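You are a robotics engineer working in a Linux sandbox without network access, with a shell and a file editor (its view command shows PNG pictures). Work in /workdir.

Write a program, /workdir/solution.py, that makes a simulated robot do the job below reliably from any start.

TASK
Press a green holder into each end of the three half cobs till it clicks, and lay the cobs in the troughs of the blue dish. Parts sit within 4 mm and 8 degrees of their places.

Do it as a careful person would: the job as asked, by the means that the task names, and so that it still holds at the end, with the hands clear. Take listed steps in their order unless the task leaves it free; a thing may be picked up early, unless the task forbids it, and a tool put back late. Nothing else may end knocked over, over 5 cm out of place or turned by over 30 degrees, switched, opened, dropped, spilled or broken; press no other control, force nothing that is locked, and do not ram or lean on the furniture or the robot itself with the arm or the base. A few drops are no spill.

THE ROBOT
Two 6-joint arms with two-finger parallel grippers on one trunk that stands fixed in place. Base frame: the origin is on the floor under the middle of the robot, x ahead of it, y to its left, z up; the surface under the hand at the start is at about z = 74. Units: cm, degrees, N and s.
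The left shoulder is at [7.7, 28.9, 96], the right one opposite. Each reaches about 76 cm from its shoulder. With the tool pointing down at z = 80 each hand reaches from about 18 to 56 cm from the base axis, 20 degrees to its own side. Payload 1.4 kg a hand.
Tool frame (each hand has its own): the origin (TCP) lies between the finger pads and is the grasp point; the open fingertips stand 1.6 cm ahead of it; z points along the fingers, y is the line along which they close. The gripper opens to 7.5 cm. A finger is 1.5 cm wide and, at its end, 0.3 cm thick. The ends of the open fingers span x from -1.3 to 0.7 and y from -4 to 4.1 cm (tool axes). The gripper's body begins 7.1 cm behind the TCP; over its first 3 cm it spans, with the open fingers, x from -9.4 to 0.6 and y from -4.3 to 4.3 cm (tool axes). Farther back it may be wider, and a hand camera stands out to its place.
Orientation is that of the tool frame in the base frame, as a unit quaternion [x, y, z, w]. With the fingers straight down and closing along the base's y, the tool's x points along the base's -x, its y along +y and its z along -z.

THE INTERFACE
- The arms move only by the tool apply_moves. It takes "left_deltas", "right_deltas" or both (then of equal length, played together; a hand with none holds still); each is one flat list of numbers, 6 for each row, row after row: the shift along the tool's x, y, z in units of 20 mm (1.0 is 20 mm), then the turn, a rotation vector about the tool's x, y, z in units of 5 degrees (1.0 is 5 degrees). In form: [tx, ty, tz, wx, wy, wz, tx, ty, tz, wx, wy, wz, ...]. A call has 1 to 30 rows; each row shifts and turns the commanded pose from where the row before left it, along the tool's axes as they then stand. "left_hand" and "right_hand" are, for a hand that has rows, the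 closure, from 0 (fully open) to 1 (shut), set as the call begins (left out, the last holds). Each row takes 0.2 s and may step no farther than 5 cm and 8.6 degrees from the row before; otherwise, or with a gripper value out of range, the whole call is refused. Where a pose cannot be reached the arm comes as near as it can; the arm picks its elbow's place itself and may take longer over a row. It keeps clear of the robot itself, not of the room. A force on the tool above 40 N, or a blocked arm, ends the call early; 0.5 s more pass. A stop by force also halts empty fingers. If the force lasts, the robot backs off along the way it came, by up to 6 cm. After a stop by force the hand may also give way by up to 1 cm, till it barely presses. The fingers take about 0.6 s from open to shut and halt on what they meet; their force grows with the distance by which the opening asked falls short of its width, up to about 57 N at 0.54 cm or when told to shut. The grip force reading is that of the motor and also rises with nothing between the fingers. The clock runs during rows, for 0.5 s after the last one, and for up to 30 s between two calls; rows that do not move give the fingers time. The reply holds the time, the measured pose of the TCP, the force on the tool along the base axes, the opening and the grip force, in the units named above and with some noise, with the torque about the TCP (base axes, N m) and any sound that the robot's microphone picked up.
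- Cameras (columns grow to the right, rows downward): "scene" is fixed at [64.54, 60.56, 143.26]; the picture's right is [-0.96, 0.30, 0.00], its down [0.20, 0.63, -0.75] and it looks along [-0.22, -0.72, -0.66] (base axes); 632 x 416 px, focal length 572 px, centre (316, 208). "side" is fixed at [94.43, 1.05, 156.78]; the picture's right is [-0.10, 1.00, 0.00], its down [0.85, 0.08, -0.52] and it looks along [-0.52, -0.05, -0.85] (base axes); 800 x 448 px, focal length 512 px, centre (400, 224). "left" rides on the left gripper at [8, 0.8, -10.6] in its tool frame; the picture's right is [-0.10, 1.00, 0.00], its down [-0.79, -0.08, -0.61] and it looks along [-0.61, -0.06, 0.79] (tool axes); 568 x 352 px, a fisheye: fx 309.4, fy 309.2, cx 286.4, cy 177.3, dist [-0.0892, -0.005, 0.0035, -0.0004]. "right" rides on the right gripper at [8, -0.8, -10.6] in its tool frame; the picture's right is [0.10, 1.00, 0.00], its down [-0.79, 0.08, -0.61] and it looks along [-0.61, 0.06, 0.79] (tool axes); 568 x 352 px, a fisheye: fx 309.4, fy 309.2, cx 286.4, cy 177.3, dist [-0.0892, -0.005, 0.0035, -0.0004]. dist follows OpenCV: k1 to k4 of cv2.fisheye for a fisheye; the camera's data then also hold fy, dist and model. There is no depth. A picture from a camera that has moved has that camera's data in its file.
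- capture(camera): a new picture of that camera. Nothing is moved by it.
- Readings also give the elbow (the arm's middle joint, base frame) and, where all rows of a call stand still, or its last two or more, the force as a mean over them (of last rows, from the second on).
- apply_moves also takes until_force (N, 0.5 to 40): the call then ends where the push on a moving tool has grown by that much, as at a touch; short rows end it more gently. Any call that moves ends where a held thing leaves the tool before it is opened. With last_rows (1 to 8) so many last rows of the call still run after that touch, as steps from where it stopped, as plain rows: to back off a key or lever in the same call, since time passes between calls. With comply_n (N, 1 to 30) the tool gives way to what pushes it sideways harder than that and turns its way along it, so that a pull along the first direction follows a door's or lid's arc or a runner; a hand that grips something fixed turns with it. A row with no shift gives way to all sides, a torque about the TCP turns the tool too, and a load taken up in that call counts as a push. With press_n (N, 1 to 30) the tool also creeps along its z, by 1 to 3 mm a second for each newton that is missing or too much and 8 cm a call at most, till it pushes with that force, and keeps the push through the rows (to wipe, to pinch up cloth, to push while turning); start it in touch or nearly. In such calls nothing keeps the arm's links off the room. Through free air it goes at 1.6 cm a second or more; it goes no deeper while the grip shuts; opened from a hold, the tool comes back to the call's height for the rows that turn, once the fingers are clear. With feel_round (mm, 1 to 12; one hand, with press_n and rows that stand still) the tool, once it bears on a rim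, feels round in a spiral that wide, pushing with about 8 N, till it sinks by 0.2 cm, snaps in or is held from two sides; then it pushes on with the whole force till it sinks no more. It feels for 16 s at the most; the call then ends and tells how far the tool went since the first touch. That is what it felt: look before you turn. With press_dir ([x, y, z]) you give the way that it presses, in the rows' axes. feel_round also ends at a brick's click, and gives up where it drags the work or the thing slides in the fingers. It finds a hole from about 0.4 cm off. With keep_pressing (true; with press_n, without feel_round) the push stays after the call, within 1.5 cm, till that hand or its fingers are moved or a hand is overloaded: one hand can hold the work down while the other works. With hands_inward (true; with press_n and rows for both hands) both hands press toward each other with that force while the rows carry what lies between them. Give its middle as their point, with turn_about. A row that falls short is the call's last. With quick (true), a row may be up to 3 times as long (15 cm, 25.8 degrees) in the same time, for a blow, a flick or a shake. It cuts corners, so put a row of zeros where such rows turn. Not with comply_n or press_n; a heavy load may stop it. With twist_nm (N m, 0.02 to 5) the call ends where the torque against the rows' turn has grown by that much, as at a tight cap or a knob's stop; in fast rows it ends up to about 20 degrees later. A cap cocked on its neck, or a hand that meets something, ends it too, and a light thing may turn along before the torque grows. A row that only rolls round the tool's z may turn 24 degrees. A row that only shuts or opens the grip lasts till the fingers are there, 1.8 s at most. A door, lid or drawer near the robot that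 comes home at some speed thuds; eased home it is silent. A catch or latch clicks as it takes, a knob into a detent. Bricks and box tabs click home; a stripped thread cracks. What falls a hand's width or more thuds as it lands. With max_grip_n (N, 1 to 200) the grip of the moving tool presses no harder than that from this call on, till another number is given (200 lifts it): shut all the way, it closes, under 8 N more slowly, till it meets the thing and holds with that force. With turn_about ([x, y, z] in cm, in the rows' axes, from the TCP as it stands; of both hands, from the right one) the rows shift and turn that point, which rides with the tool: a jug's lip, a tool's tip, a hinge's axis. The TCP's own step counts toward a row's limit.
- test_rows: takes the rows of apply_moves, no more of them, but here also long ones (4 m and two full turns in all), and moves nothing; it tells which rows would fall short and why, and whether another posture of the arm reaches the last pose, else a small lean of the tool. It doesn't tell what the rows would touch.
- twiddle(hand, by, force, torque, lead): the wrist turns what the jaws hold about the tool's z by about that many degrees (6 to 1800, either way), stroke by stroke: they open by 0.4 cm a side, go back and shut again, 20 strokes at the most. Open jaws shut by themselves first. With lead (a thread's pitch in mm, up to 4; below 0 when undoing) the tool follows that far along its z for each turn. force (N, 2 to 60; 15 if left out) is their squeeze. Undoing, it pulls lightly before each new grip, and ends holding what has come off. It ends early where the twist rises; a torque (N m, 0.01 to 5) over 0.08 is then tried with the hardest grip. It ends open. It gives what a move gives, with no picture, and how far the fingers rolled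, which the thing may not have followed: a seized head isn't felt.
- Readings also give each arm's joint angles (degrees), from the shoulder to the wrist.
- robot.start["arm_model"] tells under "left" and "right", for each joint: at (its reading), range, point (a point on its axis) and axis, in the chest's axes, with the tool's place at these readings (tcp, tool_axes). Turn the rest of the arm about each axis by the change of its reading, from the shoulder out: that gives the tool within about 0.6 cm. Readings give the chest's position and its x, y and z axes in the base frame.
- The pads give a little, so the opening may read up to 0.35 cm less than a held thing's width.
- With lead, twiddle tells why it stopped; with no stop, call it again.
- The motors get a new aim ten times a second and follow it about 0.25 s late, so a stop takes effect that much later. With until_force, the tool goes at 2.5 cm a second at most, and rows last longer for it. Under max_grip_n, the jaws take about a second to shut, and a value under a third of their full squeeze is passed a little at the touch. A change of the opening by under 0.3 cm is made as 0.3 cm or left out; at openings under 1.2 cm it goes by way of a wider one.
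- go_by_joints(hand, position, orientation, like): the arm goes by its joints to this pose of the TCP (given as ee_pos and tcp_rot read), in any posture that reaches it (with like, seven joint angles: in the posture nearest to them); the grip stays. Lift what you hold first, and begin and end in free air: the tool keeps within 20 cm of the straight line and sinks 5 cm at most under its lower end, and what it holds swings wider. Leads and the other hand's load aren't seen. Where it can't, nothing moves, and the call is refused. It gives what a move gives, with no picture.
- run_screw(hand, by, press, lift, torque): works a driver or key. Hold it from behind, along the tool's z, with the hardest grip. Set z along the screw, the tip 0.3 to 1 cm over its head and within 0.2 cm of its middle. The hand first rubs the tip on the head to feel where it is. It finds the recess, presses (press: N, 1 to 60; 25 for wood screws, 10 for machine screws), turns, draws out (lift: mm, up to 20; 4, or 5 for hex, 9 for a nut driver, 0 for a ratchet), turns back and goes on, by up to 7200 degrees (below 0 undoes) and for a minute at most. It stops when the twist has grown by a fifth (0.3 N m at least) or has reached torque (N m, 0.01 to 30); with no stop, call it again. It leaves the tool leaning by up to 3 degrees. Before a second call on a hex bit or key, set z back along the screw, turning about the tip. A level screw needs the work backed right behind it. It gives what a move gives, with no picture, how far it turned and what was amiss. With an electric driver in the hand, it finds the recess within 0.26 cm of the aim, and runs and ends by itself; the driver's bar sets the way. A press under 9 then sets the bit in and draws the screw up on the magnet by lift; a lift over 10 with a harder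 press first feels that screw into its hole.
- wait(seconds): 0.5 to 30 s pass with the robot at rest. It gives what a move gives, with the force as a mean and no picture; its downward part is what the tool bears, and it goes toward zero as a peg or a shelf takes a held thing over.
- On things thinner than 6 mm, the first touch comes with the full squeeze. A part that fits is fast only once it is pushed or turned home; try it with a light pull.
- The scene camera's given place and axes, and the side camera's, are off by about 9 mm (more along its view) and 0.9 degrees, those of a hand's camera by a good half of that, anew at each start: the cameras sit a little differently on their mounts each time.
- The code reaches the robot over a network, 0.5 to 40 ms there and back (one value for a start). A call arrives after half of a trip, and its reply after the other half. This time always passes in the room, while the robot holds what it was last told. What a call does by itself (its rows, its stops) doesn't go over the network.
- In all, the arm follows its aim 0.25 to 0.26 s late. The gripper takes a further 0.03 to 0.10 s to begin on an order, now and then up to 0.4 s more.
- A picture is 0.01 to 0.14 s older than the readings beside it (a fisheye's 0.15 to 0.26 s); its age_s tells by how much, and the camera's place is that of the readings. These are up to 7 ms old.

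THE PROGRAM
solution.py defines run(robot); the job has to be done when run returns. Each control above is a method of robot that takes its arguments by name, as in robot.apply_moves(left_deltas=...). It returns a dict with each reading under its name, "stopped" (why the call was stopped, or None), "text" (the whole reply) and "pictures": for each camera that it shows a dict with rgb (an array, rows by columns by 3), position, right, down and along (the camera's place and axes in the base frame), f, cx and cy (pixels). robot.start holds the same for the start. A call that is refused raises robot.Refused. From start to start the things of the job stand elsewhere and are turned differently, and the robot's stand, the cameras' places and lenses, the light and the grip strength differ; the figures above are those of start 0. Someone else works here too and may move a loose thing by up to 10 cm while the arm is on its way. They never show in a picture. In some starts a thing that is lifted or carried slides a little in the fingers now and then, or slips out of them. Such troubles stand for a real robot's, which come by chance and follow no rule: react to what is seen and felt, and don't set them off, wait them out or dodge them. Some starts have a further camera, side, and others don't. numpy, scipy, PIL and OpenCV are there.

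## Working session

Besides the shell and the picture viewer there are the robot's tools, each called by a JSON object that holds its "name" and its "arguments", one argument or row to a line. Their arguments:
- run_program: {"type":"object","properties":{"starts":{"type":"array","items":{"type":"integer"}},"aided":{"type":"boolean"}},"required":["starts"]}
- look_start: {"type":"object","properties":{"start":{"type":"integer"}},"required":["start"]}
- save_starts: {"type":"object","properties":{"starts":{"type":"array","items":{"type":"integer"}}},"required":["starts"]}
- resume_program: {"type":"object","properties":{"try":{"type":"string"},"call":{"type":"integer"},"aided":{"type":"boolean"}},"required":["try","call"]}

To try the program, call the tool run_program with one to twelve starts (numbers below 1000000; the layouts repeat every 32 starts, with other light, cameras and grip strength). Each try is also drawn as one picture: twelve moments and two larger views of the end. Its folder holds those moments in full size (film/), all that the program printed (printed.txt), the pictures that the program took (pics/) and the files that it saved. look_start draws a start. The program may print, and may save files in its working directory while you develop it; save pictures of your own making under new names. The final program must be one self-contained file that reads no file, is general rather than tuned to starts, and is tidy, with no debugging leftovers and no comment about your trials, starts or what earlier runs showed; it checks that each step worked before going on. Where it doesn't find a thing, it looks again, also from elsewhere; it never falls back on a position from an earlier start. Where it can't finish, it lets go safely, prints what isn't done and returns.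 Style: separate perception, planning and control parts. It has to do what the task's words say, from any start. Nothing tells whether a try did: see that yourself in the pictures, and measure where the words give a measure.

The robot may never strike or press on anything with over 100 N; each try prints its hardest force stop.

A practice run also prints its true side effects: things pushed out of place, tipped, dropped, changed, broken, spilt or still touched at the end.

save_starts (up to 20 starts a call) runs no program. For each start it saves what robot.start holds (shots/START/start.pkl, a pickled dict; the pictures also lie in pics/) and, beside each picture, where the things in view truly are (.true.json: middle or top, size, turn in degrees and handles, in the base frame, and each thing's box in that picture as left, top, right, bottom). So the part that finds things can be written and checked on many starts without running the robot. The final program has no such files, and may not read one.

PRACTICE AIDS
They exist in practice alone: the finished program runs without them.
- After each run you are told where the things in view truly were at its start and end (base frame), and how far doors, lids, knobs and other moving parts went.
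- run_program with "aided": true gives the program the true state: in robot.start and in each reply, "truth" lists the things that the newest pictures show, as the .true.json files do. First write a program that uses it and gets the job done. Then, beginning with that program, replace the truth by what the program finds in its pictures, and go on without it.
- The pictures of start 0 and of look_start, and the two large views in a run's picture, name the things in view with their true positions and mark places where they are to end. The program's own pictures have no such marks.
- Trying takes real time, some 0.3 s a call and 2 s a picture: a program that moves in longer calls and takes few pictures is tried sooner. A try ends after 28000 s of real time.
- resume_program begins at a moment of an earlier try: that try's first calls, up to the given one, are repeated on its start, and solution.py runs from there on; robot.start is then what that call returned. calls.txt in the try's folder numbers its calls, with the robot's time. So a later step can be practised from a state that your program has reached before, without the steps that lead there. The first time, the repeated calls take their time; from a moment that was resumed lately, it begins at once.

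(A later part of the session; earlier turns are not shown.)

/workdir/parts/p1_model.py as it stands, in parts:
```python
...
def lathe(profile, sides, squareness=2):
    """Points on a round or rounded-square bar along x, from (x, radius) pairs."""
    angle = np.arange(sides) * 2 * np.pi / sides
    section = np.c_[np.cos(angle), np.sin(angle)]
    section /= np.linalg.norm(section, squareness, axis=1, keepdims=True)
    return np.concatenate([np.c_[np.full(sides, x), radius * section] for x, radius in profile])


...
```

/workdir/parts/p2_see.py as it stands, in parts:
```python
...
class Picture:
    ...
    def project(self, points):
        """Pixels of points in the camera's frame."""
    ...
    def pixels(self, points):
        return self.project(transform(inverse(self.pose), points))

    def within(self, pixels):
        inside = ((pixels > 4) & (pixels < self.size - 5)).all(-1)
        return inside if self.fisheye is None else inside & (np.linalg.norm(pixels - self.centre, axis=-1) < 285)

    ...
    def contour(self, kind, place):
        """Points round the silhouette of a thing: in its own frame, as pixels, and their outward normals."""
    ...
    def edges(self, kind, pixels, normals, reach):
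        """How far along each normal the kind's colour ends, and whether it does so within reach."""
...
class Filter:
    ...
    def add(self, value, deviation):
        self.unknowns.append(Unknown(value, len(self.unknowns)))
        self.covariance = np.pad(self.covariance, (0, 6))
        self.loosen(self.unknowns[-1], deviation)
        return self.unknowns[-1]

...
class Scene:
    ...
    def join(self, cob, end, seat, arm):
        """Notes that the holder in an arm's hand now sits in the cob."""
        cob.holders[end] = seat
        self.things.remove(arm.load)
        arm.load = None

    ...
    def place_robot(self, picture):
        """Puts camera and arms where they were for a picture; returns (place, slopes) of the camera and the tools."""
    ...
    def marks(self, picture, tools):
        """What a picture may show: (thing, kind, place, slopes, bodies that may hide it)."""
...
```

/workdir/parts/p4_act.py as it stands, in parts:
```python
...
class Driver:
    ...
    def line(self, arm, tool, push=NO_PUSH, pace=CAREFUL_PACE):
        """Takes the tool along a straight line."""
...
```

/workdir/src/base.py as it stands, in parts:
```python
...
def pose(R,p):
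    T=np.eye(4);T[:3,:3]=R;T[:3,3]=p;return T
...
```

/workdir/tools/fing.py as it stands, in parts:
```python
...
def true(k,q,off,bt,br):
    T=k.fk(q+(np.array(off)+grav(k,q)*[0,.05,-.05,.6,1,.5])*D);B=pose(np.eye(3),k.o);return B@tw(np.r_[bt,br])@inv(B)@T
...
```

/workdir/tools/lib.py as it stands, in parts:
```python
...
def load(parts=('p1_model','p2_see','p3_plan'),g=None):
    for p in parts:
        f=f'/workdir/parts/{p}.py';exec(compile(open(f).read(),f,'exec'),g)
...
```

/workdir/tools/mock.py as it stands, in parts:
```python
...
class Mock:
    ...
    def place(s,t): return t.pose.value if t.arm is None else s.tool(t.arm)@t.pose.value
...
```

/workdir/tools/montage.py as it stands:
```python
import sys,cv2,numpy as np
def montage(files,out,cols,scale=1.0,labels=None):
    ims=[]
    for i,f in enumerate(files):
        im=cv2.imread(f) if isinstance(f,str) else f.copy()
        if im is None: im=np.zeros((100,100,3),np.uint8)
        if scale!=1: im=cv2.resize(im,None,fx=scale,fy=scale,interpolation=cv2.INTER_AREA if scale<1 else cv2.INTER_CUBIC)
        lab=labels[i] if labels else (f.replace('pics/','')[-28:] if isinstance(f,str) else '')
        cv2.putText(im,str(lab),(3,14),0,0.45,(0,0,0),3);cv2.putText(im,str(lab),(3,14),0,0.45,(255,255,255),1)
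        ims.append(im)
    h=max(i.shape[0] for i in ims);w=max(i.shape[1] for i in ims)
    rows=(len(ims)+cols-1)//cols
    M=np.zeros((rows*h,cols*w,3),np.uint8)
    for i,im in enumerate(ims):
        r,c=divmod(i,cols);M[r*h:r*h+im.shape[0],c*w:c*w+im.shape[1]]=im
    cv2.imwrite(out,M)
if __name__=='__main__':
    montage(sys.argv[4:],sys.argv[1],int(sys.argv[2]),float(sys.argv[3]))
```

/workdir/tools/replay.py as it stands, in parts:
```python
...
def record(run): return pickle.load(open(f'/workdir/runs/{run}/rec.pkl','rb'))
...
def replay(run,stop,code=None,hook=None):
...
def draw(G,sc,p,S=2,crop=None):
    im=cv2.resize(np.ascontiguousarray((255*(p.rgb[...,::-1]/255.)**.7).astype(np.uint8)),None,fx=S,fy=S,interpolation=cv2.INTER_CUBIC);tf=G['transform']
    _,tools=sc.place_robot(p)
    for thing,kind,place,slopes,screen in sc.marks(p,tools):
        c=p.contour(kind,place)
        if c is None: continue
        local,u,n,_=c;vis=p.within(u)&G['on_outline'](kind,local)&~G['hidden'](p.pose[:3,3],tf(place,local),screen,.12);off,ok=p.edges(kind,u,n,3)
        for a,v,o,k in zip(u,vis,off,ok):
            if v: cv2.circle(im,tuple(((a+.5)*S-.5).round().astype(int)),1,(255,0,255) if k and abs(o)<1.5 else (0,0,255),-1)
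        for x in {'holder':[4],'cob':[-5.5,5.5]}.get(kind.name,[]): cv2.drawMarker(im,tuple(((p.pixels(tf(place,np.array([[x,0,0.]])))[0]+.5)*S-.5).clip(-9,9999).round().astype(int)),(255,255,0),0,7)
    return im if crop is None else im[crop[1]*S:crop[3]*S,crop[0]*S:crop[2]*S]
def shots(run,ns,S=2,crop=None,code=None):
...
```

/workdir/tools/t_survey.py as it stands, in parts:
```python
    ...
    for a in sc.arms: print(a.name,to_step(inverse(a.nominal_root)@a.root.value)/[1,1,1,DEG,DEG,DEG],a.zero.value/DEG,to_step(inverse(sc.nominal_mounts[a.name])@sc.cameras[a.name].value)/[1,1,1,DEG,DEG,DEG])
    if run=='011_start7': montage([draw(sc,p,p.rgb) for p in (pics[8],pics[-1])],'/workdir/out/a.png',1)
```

```bash
cd /workdir/tools && cat > /tmp/a.py <<'E'
import sys;sys.path.insert(0,'/workdir/tools')
from replay import *
L=record('014_start7')
for n in (442,455,458,484,486,513,543,545):
    T=L[n][2].get('truth',[])
    d=[t for t in T if t['name']=='corn dish']
    print(n,L[n][0],L[n][1])
    if d: D=d[0]
    a=np.radians(D['yaw']);R=np.array([[np.cos(a),np.sin(a),0],[-np.sin(a),np.cos(a),0],[0,0,1]])
    for t in T:
        if t['name'] in('half corn cob','corn holder') and np.linalg.norm(t['centre']-np.array([45,6,76]))<13: print('   ',t['name'],R@(t['centre']-D['centre']),'%.1f'%(t['yaw']-D['yaw']),t['size'])
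print(D)
E
timeout 200 python3 /tmp/a.py; cat /workdir/shots/7/*.true.json 2>/dev/null | head -c 600; ls /workdir/shots/7 /workdir/shots/7/pics
```

```text
442 capture {'camera': 'left'}
/workdir/shots/7:
pics
start.pkl

/workdir/shots/7/pics:
000_left.json
000_left.png
000_left.true.json
000_right.json
000_right.png
000_right.true.json
000_scene.json
000_scene.png
000_scene.true.json
000_side.json
000_side.png
000_side.true.jsonTraceback (most recent call last):
  File "/tmp/a.py", line 11, in <module>
    if t['name'] in('half corn cob','corn holder') and np.linalg.norm(t['centre']-np.array([45,6,76]))<13: print('   ',t['name'],R@(t['centre']-D['centre']),'%.1f'%(t['yaw']-D['yaw']),t['size'])
                                                                                                                                    ~~~~~~~~~~~^~~~~~~~~~~~
TypeError: unsupported operand type(s) for -: 'list' and 'list'
```

```bash
cd /workdir/tools && sed -i "s/R@(t\['centre'\]-D\['centre'\])/R@(np.array(t['centre'])-D['centre'])/" /tmp/a.py && timeout 200 python3 /tmp/a.py
```

```text
442 capture {'camera': 'left'}
    half corn cob [-0.36 -6.82  6.8 ] 180.0 [11.0, 4.5, 4.5]
    corn holder [-6.61 -6.9   6.8 ] 270.0 [1.8, 1.8, 5.8]
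    corn holder [ 5.86 -6.87  6.8 ] 270.0 [1.8, 1.8, 5.8]
455 capture {'camera': 'left'}
    half corn cob [-0.18 -6.56  2.  ] 180.0 [11.0, 4.5, 4.5]
    corn holder [-6.48 -6.56  1.9 ] 270.0 [1.8, 1.8, 5.8]
    corn holder [ 6.04 -6.61  1.9 ] 270.0 [1.8, 1.8, 5.8]
458 capture {'camera': 'right'}
    half corn cob [-0.18 -6.56  2.  ] 180.0 [11.0, 4.5, 4.5]
    corn holder [-6.48 -6.56  1.9 ] 270.0 [1.8, 1.8, 5.8]
    corn holder [ 6.04 -6.61  1.9 ] 270.0 [1.8, 1.8, 5.8]
484 capture {'camera': 'right'}
    half corn cob [ 0.26 -6.48  2.  ] 179.0 [11.0, 4.5, 4.5]
    corn holder [-6.1  -6.41  2.  ] 269.0 [1.8, 1.8, 5.8]
    corn holder [ 6.4 -6.6  2. ] 269.0 [1.8, 1.8, 5.8]
486 capture {'camera': 'right'}
    half corn cob [ 0.26 -6.48  2.  ] 179.0 [11.0, 4.5, 4.5]
    corn holder [-6.1  -6.41  2.  ] 269.0 [1.8, 1.8, 5.8]
    corn holder [ 6.4 -6.6  2. ] 269.0 [1.8, 1.8, 5.8]
513 capture {'camera': 'right'}
    half corn cob [ 0.04 -6.52  2.  ] 180.0 [11.0, 4.5, 4.5]
    corn holder [-6.32 -6.44  1.9 ] 270.0 [1.8, 1.8, 5.8]
    corn holder [ 6.2  -6.49  1.9 ] 270.0 [1.8, 1.8, 5.8]
543 capture {'camera': 'right'}
    half corn cob [ -2.49 -17.5    1.3 ] 171.0 [11.0, 4.5, 4.5]
    corn holder [ -8.69 -16.45   1.2 ] 261.0 [1.8, 1.8, 5.8]
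    corn holder [  3.66 -18.48   1.2 ] 260.0 [1.8, 1.8, 5.8]
545 capture {'camera': 'right'}
    half corn cob [ -2.49 -17.5    1.3 ] 171.0 [11.0, 4.5, 4.5]
    corn holder [ -8.69 -16.45   1.2 ] 261.0 [1.8, 1.8, 5.8]
    corn holder [  3.66 -18.48   1.2 ] 260.0 [1.8, 1.8, 5.8]
{'name': 'corn dish', 'centre': [53.3, -1.4, 75.0], 'size': [14.4, 21.6, 2.1], 'yaw': -126.0, 'tilt': 0, 'foot_top_z': [74.0, 76.1]}
```

```bash
cd /workdir && ls start0 start0/pics pics out | head -50; cat start0/pics/000_side.json | head -c 900; echo; python3 -c "
import json
for t in json.load(open('shots/0/pics/000_side.true.json')): print(t)
" | cut -c1-300 | head -20
```

```text
out:
011_start14.fit
011_start14.fit2
011_start21.fit
011_start21.fit2
011_start7.fit
011_start7.fit2
a.png
b.png

pics:

start0:
pics

start0/pics:
000_left.json
000_left.png
000_right.json
000_right.png
000_scene.json
000_scene.png
000_side.json
000_side.png
{"position": [94.43, 1.05, 156.78], "right": [-0.0987, 0.9951, 0.0], "down": [0.8496, 0.0843, -0.5206], "along": [-0.518, -0.0514, -0.8538], "f": 511.6, "cx": 400.0, "cy": 224.0, "age_s": 0.124}
time_s
things
```

View /workdir/start0/pics/000_side.png

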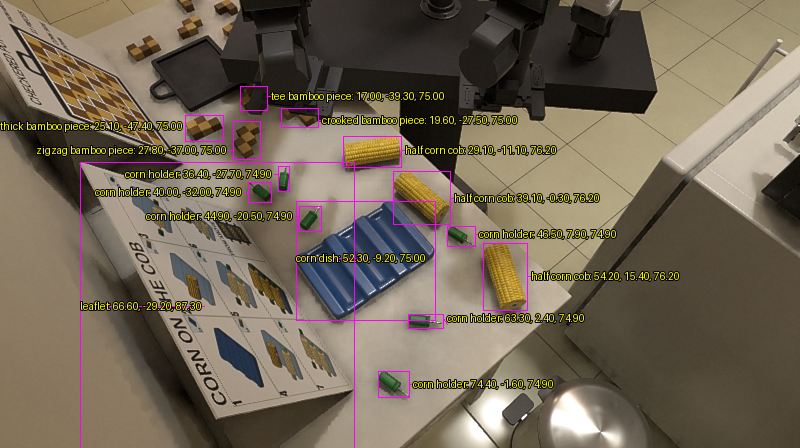

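```bash
cd /workdir/tools && cat > /tmp/a.py <<'E'
import sys;sys.path.insert(0,'/workdir/tools')
from replay import *
job,r,G=replay('014_start7',35)
sc=job.scene;D=sc.dish.place();tf=G['transform']
out=[]
cand=[]
for n,p in job.shots.items():
    if p.camera in('left','right'):
        sc.place_robot(p);l=G['inverse'](D)@p.pose
        u=p.pixels(tf(D,G['grid']((-7,7),(-10.5,10.5),[1])))
        if p.within(u).all(): cand.append((np.linalg.norm(l[:3,3]),n,l[:3,3]))
cand.sort();print(cand)
for _,n,l in cand[:3]:
    p=job.shots[n];S=22
    xs=np.arange(-8.5,8.5,1/S);ys=np.arange(-11.5,11.5,1/S)
    P=np.stack(np.broadcast_arrays(xs[None,:],ys[:,None],1.05),-1).reshape(-1,3)
    u=p.pixels(tf(D,P)).reshape(len(ys),len(xs),2).astype(np.float32)
    im=cv2.remap(np.ascontiguousarray((255*(p.rgb[...,::-1]/255.)**.6).astype(np.uint8)),u,None,cv2.INTER_CUBIC)
    for y in range(-11,12): cv2.line(im,(0,int((y+11.5)*S)),(14 if y%5 else 26,int((y+11.5)*S)),(0,0,255),1)
    for x in range(-8,9): cv2.line(im,(int((x+8.5)*S),0),(int((x+8.5)*S),14 if x%5 else 26),(0,0,255),1)
    out.append(im)
cv2.imwrite('/workdir/out/a.png',np.hstack(out))
E
timeout 300 python3 /tmp/a.py
```

```text
[(np.float64(25.35563283110974), 18, array([16.45,  8.14, 17.49])), (np.float64(26.610542809755586), 6, array([-0.92, 13.19, 23.09])), (np.float64(26.87851892096703), 33, array([-5.73, 20.14, 16.85])), (np.float64(27.174718718615644), 21, array([-9.  ,  9.8 , 23.69])), (np.float64(28.164290108846465), 12, array([ 3.55, 11.84, 25.31])), (np.float64(32.05546296361214), 10, array([20.01, 13.85, 20.86])), (np.float64(35.963230092718995), 31, array([-17.82,  20.08,  23.93]))]
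```

View /workdir/out/a.png

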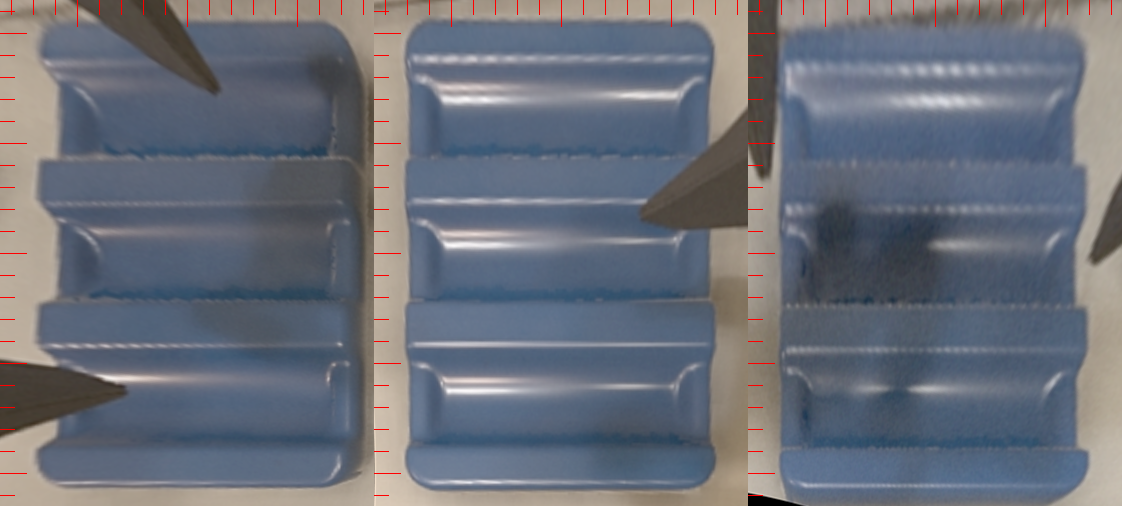

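```bash
cd /workdir && grep -v "^   things" runs/014_start13/log.txt | cut -c1-200 | awk '/press/{f=1} f' | head -40
```

```text
89 t147 press L R
   held 93 cob m0.86 w4.44 [-0.36  0.01  0.77]  true-est [ 0.36  0.47 -0.08] other mnan
   held 94 holder m0.98 w1.70 [0.35 0.01 0.64]  true-est [ 0.66  1.11 -0.37] other mnan
   held 97 cob m0.86 w4.44 [-0.37  0.01  0.77]  true-est [ 0.37  0.48 -0.08] other mnan
   held 98 holder m1.00 w1.70 [0.4  0.02 0.56]  true-est [ 0.74  1.22 -0.47] other mnan
   push 0:-0.13 2:-0.08 4:0.43 6:0.40 8:0.37 0:0.57
   held 107 cob m0.72 w4.44 [-0.38  0.01  0.77]  true-est [ 0.34  0.33 -0.09] other m0.00
   held 108 holder m0.96 w1.70 [0.44 0.02 0.5 ]  true-est [ 0.81  1.26 -0.44] other mnan
   push 0:0.42 2:0.39 4:0.32 6:0.25 8:0.15 0:0.34
   held 120 cob m0.77 w4.44 [-0.37  0.01  0.78]  true-est [ 0.26  0.22 -0.07] other m0.00
   held 121 holder m0.96 w1.70 [0.45 0.02 0.47]  true-est [ 0.84  1.29 -0.5 ] other mnan
   push 0:0.33 2:0.19 4:0.14 6:0.11 8:0.04 0:-0.29
   held 133 cob m0.80 w4.44 [-0.4   0.01  0.78]  true-est [ 0.27  0.19 -0.12] other m0.00
   held 134 holder m0.98 w1.70 [0.42 0.02 0.54]  true-est [ 0.83  1.13 -0.54] other mnan
   push 0:-0.65 2:-0.72 4:-0.83 6:-0.95 8:-1.05 0:-1.36
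   held 146 cob m0.83 w4.44 [-0.37  0.01  0.78]  true-est [ 0.39  0.47 -0.15] other mnan
   held 147 holder m0.93 w1.70 [0.41 0.02 0.56]  true-est [ 0.74  1.12 -0.56] other mnan
   push 0:0.00 2:-0.03 4:0.43 6:0.41 8:0.42 0:0.66
   held 157 cob m0.73 w4.44 [-0.38  0.01  0.78]  true-est [ 0.38  0.4  -0.07] other m0.00
   held 158 holder m0.89 w1.70 [0.46 0.02 0.48]  true-est [ 0.62  1.34 -0.44] other mnan
   push 0:0.46 2:0.34 4:0.32 6:0.25 8:0.20 0:0.35
   push 0:0.46 2:0.34 4:0.32 6:0.25 8:0.20 0:0.35 0:0.35
Trouble: the holder did not click in
172 t257 recover
172 t257 press L R
   held 174 cob m0.88 w4.44 [-0.37  0.01  0.77]  true-est [ 0.38  0.51 -0.08] other mnan
   held 175 holder m0.96 w1.70 [0.41 0.02 0.54]  true-est [ 0.78  1.22 -0.48] other mnan
   held 179 cob m0.87 w4.44 [-0.37  0.01  0.78]  true-est [ 0.37  0.49 -0.08] other mnan
   held 180 holder m1.00 w1.70 [0.36 0.02 0.62]  true-est [ 0.71  1.14 -0.47] other mnan
   push 0:-0.01 2:-0.09 4:0.47 6:0.44 8:0.41 0:0.66
   held 192 cob m0.77 w4.44 [-0.37  0.01  0.77]  true-est [ 0.31  0.35 -0.07] other m0.00
   held 193 holder m0.96 w1.70 [0.37 0.02 0.6 ]  true-est [ 0.71  1.15 -0.49] other mnan
   push 0:0.40 2:0.31 4:0.33 6:0.26 8:0.18 0:0.32
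   held 205 cob m0.73 w4.44 [-0.38  0.01  0.78]  true-est [ 0.21  0.25 -0.11] other m0.00
   held 206 holder m0.98 w1.70 [0.38 0.03 0.6 ]  true-est [ 0.77  1.07 -0.57] other mnan
   push 0:-0.16 2:0.28 4:1.25 6:1.24 8:1.15 10:1.06 12:0.94 14:0.81 16:0.69 18:0.57 20:0.47 22:0.47 24:0.41 26:0.27 28:0.17 30:0.08 0:-0.79
   push 0:-0.16 2:0.28 4:1.25 6:1.24 8:1.15 10:1.06 12:0.94 14:0.81 16:0.69 18:0.57 20:0.47 22:0.47 24:0.41 26:0.27 28:0.17 30:0.08 0:-0.79 0:-1.54
Trouble: the holder did not click in
232 t337 recover
232 t337 press L R
```

```bash
cd /workdir/tools && cat > /tmp/a.py <<'E'
import sys;sys.path.insert(0,'/workdir/tools')
from replay import *
def show(run,a,b):
  L=record(run)
  for n in range(a,b):
    d=L[n][2];T=d.get('truth',[])
    C=[t for t in T if t['name']=='half corn cob' and t['centre'][2]>78.5];H=[t for t in T if t['name']=='corn holder' and t['centre'][2]>77.5]
    s=''
    if C and H: s=' '.join('%.2f'%np.linalg.norm(np.array(h['centre'])-C[0]['centre']) for h in H)+' '+str(C[0]['centre'])+str(H[0]['centre'])+' yaw/tilt %s %s %s %s'%(C[0]['yaw'],C[0]['tilt'],H[0]['yaw'],H[0]['tilt'])
    print(n,L[n][0][:3],list(d['pictures']),s,np.round(d.get('right_wrist_force',[]),0),d.get('right_opening',''),d.get('left_opening',''))
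show('014_start13',196,232)
E
timeout 200 python3 /tmp/a.py
```

```text
196 app [] 6.80 [33.6, 19.2, 81.5][28.4, 15.3, 83.5] yaw/tilt 37.0 39 137.0 75 [ 4.  2. -2.] 1.7 4.44
197 app [] 6.86 [33.5, 19.2, 81.5][28.3, 15.2, 83.5] yaw/tilt 37.0 39 137.0 74 [ 2.  2. -2.] 1.7 4.44
198 app [] 6.80 [33.5, 19.1, 81.5][28.3, 15.2, 83.5] yaw/tilt 37.0 39 137.0 74 [ 4.  0. -1.] 1.7 4.44
199 app [] 6.80 [33.4, 19.1, 81.5][28.2, 15.2, 83.5] yaw/tilt 37.0 39 138.0 74 [ 0.  0. -1.] 1.7 4.44
200 app [] 6.88 [33.4, 19.1, 81.5][28.1, 15.2, 83.5] yaw/tilt 37.0 39 138.0 74 [ 0. -1. -0.] 1.7 4.44
201 app [] 6.83 [33.2, 19.2, 81.4][28.0, 15.3, 83.5] yaw/tilt 37.0 38 138.0 74 [-0.  0.  0.] 1.7 4.44
202 app [] 6.86 [33.1, 19.3, 81.4][27.9, 15.3, 83.4] yaw/tilt 37.0 38 138.0 74 [-2. -3.  0.] 1.7 4.44
203 app [] 6.89 [33.0, 19.3, 81.4][27.8, 15.3, 83.5] yaw/tilt 37.0 39 138.0 74 [-5. -4.  1.] 1.7 4.44
204 app [] 6.83 [32.6, 18.7, 81.5][27.4, 14.8, 83.6] yaw/tilt 36.0 40 137.0 75 [ 4.  4. -3.] 1.7 4.44
205 cap ['left'] 6.83 [32.6, 18.7, 81.5][27.4, 14.8, 83.6] yaw/tilt 36.0 40 137.0 75 []  
206 cap ['right'] 6.83 [32.6, 18.7, 81.5][27.4, 14.8, 83.6] yaw/tilt 36.0 40 137.0 75 []  
207 app [] 6.92 [32.6, 18.6, 81.6][27.3, 14.8, 83.9] yaw/tilt 36.0 40 137.0 72 [ 2.  2. -4.] 1.7 4.44
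208 app [] 7.27 [32.6, 18.6, 81.5][27.0, 14.7, 84.0] yaw/tilt 36.0 40 137.0 71 [ 4.  3. -4.] 1.7 4.44
209 app [] 7.45 [32.6, 18.7, 81.5][26.9, 14.6, 84.0] yaw/tilt 36.0 40 138.0 70 [ 4.  1. -2.] 1.7 4.44
210 app [] 7.45 [32.6, 18.7, 81.5][26.9, 14.6, 84.0] yaw/tilt 36.0 40 138.0 70 [ 4.  2. -3.] 1.7 4.44
211 app [] 10.22 [33.6, 19.6, 81.2][25.2, 14.8, 84.5] yaw/tilt 38.0 38 141.0 69 [-0. -0. -1.] 1.7 4.44
212 app [] 8.25 [34.1, 19.7, 81.4][26.9, 16.8, 84.2] yaw/tilt 38.0 38 142.0 69 [-2. -1. -0.] 1.7 4.44
213 app [] 7.73 [34.0, 19.5, 81.5][27.2, 17.0, 84.2] yaw/tilt 38.0 38 141.0 70 [-1.  0. -0.] 1.7 4.44
214 app [] 6.65 [33.5, 19.1, 81.6][27.7, 17.3, 84.3] yaw/tilt 37.0 39 140.0 71 [-1.  0.  0.] 1.7 4.44
215 app [] 6.62 [33.6, 19.3, 81.6][27.8, 17.6, 84.3] yaw/tilt 37.0 39 141.0 70 [-5. -5.  1.] 1.7 4.44
216 app [] 6.69 [33.6, 19.5, 81.5][27.8, 17.7, 84.3] yaw/tilt 37.0 39 141.0 70 [-6. -5.  2.] 1.7 4.44
217 app [] 6.62 [33.7, 19.5, 81.5][27.9, 17.8, 84.2] yaw/tilt 37.0 39 141.0 71 [-6. -6.  2.] 1.7 4.44
218 app [] 6.62 [33.7, 19.5, 81.5][27.9, 17.8, 84.2] yaw/tilt 37.0 38 141.0 70 [-9. -7.  4.] 1.7 4.44
219 app [] 6.65 [33.7, 19.6, 81.5][27.9, 17.8, 84.2] yaw/tilt 37.0 38 141.0 71 [-9. -8.  4.] 1.7 4.44
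220 app [] 6.69 [33.7, 19.6, 81.5][27.9, 17.8, 84.3] yaw/tilt 37.0 39 141.0 71 [-13. -10.   5.] 1.7 4.44
221 app [] 6.69 [33.6, 19.6, 81.5][27.8, 17.8, 84.3] yaw/tilt 37.0 39 141.0 71 [-14. -10.   5.] 1.7 4.44
222 app [] 6.66 [33.6, 19.6, 81.5][27.8, 17.9, 84.3] yaw/tilt 36.0 39 141.0 71 [-14. -10.   6.] 1.7 4.44
223 app [] 6.64 [33.6, 19.5, 81.6][27.8, 17.9, 84.4] yaw/tilt 36.0 39 141.0 71 [-17. -14.   6.] 1.7 4.44
224 app [] 6.61 [33.7, 19.5, 81.6][27.9, 18.0, 84.4] yaw/tilt 36.0 39 141.0 70 [-18. -14.   6.] 1.7 4.44
225 app [] 6.70 [33.7, 19.5, 81.6][27.8, 18.0, 84.4] yaw/tilt 35.0 39 141.0 70 [-19. -15.   8.] 1.7 4.44
226 app [] 6.74 [33.7, 19.5, 81.6][27.8, 18.0, 84.5] yaw/tilt 35.0 40 141.0 70 [-21. -16.   8.] 1.7 4.44
227 app [] 6.68 [33.6, 19.5, 81.6][27.8, 18.1, 84.6] yaw/tilt 34.0 40 140.0 70 [-23. -18.   9.] 1.7 4.46
228 app [] 6.66 [33.2, 19.1, 81.5][27.5, 17.6, 84.6] yaw/tilt 35.0 41 140.0 72 [ 2.  5. -1.] 1.7 4.46
229 app [] 8.90 [34.2, 19.9, 81.4][26.5, 16.7, 84.5] yaw/tilt 36.0 39 142.0 69 [-1.  0.  0.] 1.7 4.46
230 app [] 9.47 [34.2, 19.9, 81.4][26.0, 16.0, 84.1] yaw/tilt 36.0 39 143.0 68 [ 2.  2. -0.] 1.7 4.46
231 app [] 12.54 [34.2, 19.9, 81.4][23.9, 13.6, 84.8] yaw/tilt 36.0 39 141.0 73 [ 1.  1. -1.] 1.7 4.46
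```

```bash
cd /workdir/tools && cat > /tmp/a.py <<'E'
import sys;sys.path.insert(0,'/workdir/tools')
from replay import *
ims,_=shots('014_start7',[49,443,470,546+7],S=1)
a=np.vstack([np.hstack(ims[:2]),np.hstack(ims[2:4])])
cv2.imwrite('/workdir/out/a.png',a)
L=record('014_start13');row=[]
for n in (94,98,175,180):
    im=cv2.imdecode(L[n][2]['pictures']['right']['rgb'],1)[...,::-1]
    row.append(cv2.resize(np.ascontiguousarray(im[130:260,230:330]),None,fx=3,fy=3,interpolation=cv2.INTER_CUBIC))
cv2.imwrite('/workdir/out/b.png',np.hstack(row))
E
timeout 500 python3 /tmp/a.py
```

```text
Trouble: the holder did not click in
Trouble: the holder did not click in
Trouble: the holder did not click in
```

View /workdir/out/a.png

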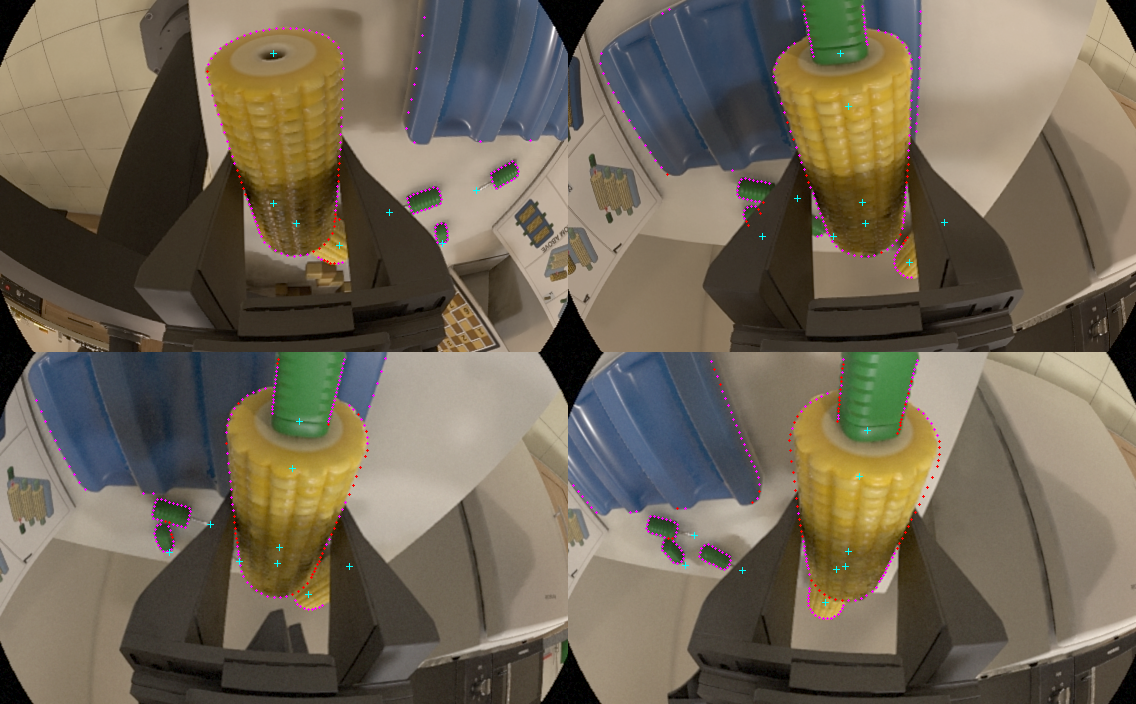

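View /workdir/out/b.png

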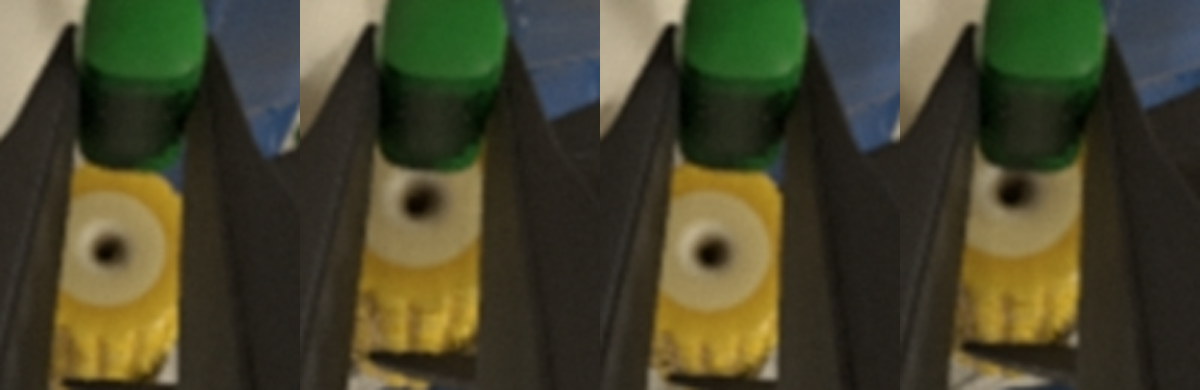

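```bash
cd /workdir/tools && cat > /tmp/a.py <<'E'
import sys;sys.path.insert(0,'/workdir/tools')
from replay import *
out=[]
def go(run,stop):
  def hook(job,r,G):
    ch=job.check_held;sc=job.scene;seen=set()
    at=sc.attach
    def attach(t,a): at(t,a);seen.discard(t)
    sc.attach=attach
    def check(arm):
        t=arm.load
        if t.kind.name=='holder' and t not in seen:
            seen.add(t);before=t.pose.value.copy();ch(arm);after=t.pose.value;p=job.shots[r.n]
            tilt=lambda T:np.degrees(np.arctan2(T[2,0],abs(T[0,0])))
            print(run,r.n,'before',before[:3,3],'%.1f'%tilt(before),'side',np.sign(before[0,0]),'after',after[:3,3],'%.1f'%tilt(after))
            t.pose.value=before;c=p.pixels(t.place()[None,:3,3])[0].astype(int)
            out.append(draw(G,sc,p,3,(c[0]-45,max(c[1]-70,0),c[0]+45,max(c[1]-70,0)+140)));t.pose.value=after
        else: ch(arm)
    job.check_held=check
  replay(run,stop,hook=hook)
go('014_start13',89);go('014_start7',58)
cv2.imwrite('/workdir/out/a.png',np.hstack(out))
for run in('014_start13',):
  L=record(run)
  for n in range(1,len(L)-2):
    d=L[n][2]
    if d.get('stopped'):
        print(n,[k for k in L[n][1]],d['stopped'][:90])
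        for m in (n-1,n,n+1,n+2):
            e=L[m][2]
            if 'left_ee_pos' in e: print('   ',m,[k[:7] for k in L[m][1]],e['left_ee_pos'],e['right_ee_pos'],e['left_opening'],e['right_opening'])
E
timeout 500 python3 /tmp/a.py | head -40
```

```text
014_start13 40 before [-0.24  0.    0.84] -0.0 side 1.0 after [-0.06  0.    0.69] -1.2
014_start13 60 before [-0.27  0.    0.86] -0.1 side 1.0 after [-0.01  0.01  0.65] -1.0
014_start13 88 before [-0.28  0.    1.23] 27.0 side -1.0 after [0.04 0.01 0.76] 26.6
014_start7 57 before [0.34 0.   0.98] 10.1 side 1.0 after [0.54 0.   0.72] 11.8
339 ['right_deltas', 'left_deltas'] stopped in row 5 (left hand): the held thing left the tool; the commanded pose is now the 
    338 ['right_d', 'left_de'] [36.71, 23.95, 83.02] [30.67, 19.19, 85.76] 4.04 1.7
    339 ['right_d', 'left_de'] [31.8, 20.94, 83.03] [36.22, 17.86, 84.22] 0.0 1.7
    340 ['left_ha', 'left_de'] [31.75, 20.9, 83.02] [36.22, 17.86, 84.19] 5.64 1.7
556 ['right_deltas', 'left_deltas'] stopped in row 4 (left hand): the arm was blocked; the commanded pose is now the measured 
    555 ['right_d', 'left_de'] [37.37, 22.0, 81.69] [34.12, 17.92, 84.44] 4.44 1.7
    556 ['right_d', 'left_de'] [39.38, 23.38, 80.88] [32.92, 17.51, 84.44] 4.44 1.7
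    557 ['left_de'] [40.15, 22.77, 84.07] [34.0, 17.83, 84.42] 4.44 1.7
    558 ['right_d'] [40.15, 22.76, 84.07] [21.86, 7.69, 83.23] 4.44 1.7
760 ['right_deltas', 'left_deltas'] stopped in row 5 (right hand): the force on the tool passed its limit at 40 N (the reading
    759 ['right_d', 'left_de'] [42.23, 24.9, 82.59] [40.44, 19.66, 84.68] 4.44 1.7
    760 ['right_d', 'left_de'] [43.32, 26.4, 82.15] [38.81, 19.2, 83.86] 4.44 1.68
```

View /workdir/out/a.png

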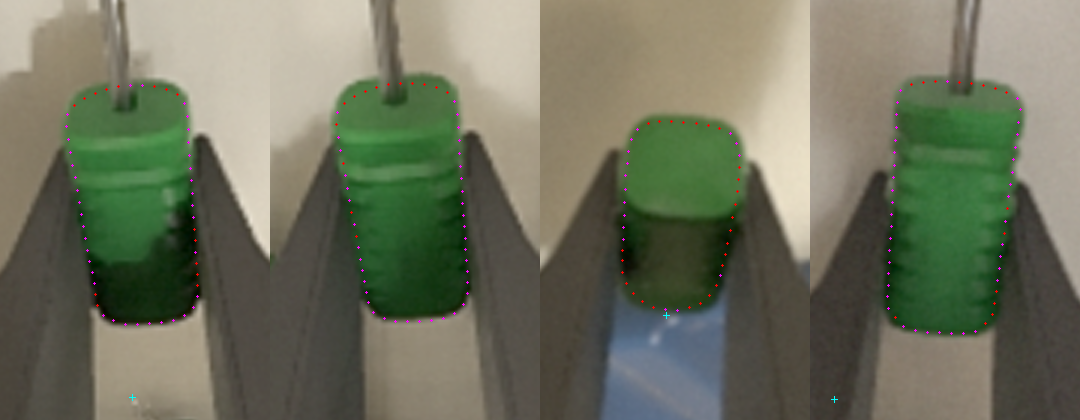

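```bash
cd /workdir/tools && cat > /tmp/a.py <<'E'
import sys;sys.path.insert(0,'/workdir/tools')
from replay import *
from scipy.optimize import least_squares
data=[]
def go(run,stop):
  def hook(job,r,G):
    global GG;GG=G
    ch=job.check_held;sc=job.scene;seen=set();at=sc.attach
    def attach(t,a): at(t,a);seen.discard(t)
    sc.attach=attach
    def grab(p,only=None):
        _,tools=sc.place_robot(p)
        for thing,kind,place,slopes,screen in sc.marks(p,tools):
            if kind.name!='holder' or (only is None and (thing.arm or not thing.match>.8)) or (only and thing is not only): continue
            c=p.contour(kind,place)
            if c is None: continue
            local,u,n,_=c;vis=p.within(u)&~G['hidden'](p.pose[:3,3],G['transform'](place,local),screen,.3)
            off,ok=p.edges(kind,u,n,4);ok&=vis
            if ok.sum()>.8*len(ok): data.append((p,G['inverse'](p.pose)@place,(u+off[:,None]*n)[ok],n[ok],only is not None))
    def check(arm):
        t=arm.load
        if t.kind.name=='holder' and t not in seen:
            seen.add(t);before=t.pose.value.copy();ch(arm);after=t.pose.value;p=job.shots[r.n]
            t.pose.value=before;grab(p,t);t.pose.value=after
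        else: ch(arm)
    job.check_held=check
    ob=sc.observe
    def observe(p):
        ob(p)
        if r.n>33: grab(p)
    sc.observe=observe
  replay(run,stop,hook=hook)
go('014_start13',89);go('014_start7',212)
G=GG;tf=G['transform'];lathe=G['lathe']
def outline(q): return lathe([(q[0],q[1]),(q[0]+.2,q[2]),(q[3]-.1,q[4]),(q[3],q[4]-.05)],32,q[5])
def res(q,split=False):
    O=outline(q);R=[]
    for p,T,u,n,held in data:
        P=p.project(tf(T,O));r=(u*n).sum(1)-(n@P.T).max(1)-q[6 if p.fisheye is not None else 7]
        r=r-n@np.linalg.lstsq(n,r,rcond=None)[0];R.append(r*(2.5 if held and not split else 1))
    return R if split else np.concatenate(R)
print(len(data),sum(d[4] for d in data))
s=least_squares(res,[-1.7,.7,.84,1.75,.85,4,0,0],loss='soft_l1',f_scale=.4);print(np.round(s.x,3).tolist())
for q in (s.x,):
  R=res(q,True);d=np.array([np.linalg.norm(x[1][:3,3]) for x in data]);m=np.array([r.mean() for r in R]);sd=np.array([r.std() for r in R])
  for lo,hi in((0,16),(16,22),(22,30),(30,45),(45,70),(70,150)):
    k=(d>lo)&(d<=hi)
    if k.any(): print(lo,hi,k.sum(),'mean %.2f +- %.2f rms %.2f'%(m[k].mean(),m[k].std(),sd[k].mean()))
E
timeout 550 python3 /tmp/a.py | tail -9
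```

```text
Trouble: the holder did not click in
187 5
[-1.768, 0.684, 0.863, 1.71, 0.886, 3.118, -0.658, -0.591]
0 16 5 mean -0.04 +- 0.28 rms 0.92
16 22 18 mean -0.09 +- 0.15 rms 0.60
22 30 40 mean -0.09 +- 0.17 rms 0.56
30 45 92 mean -0.01 +- 0.20 rms 0.33
45 70 8 mean -0.04 +- 0.12 rms 0.36
70 150 24 mean -0.04 +- 0.27 rms 0.32
```

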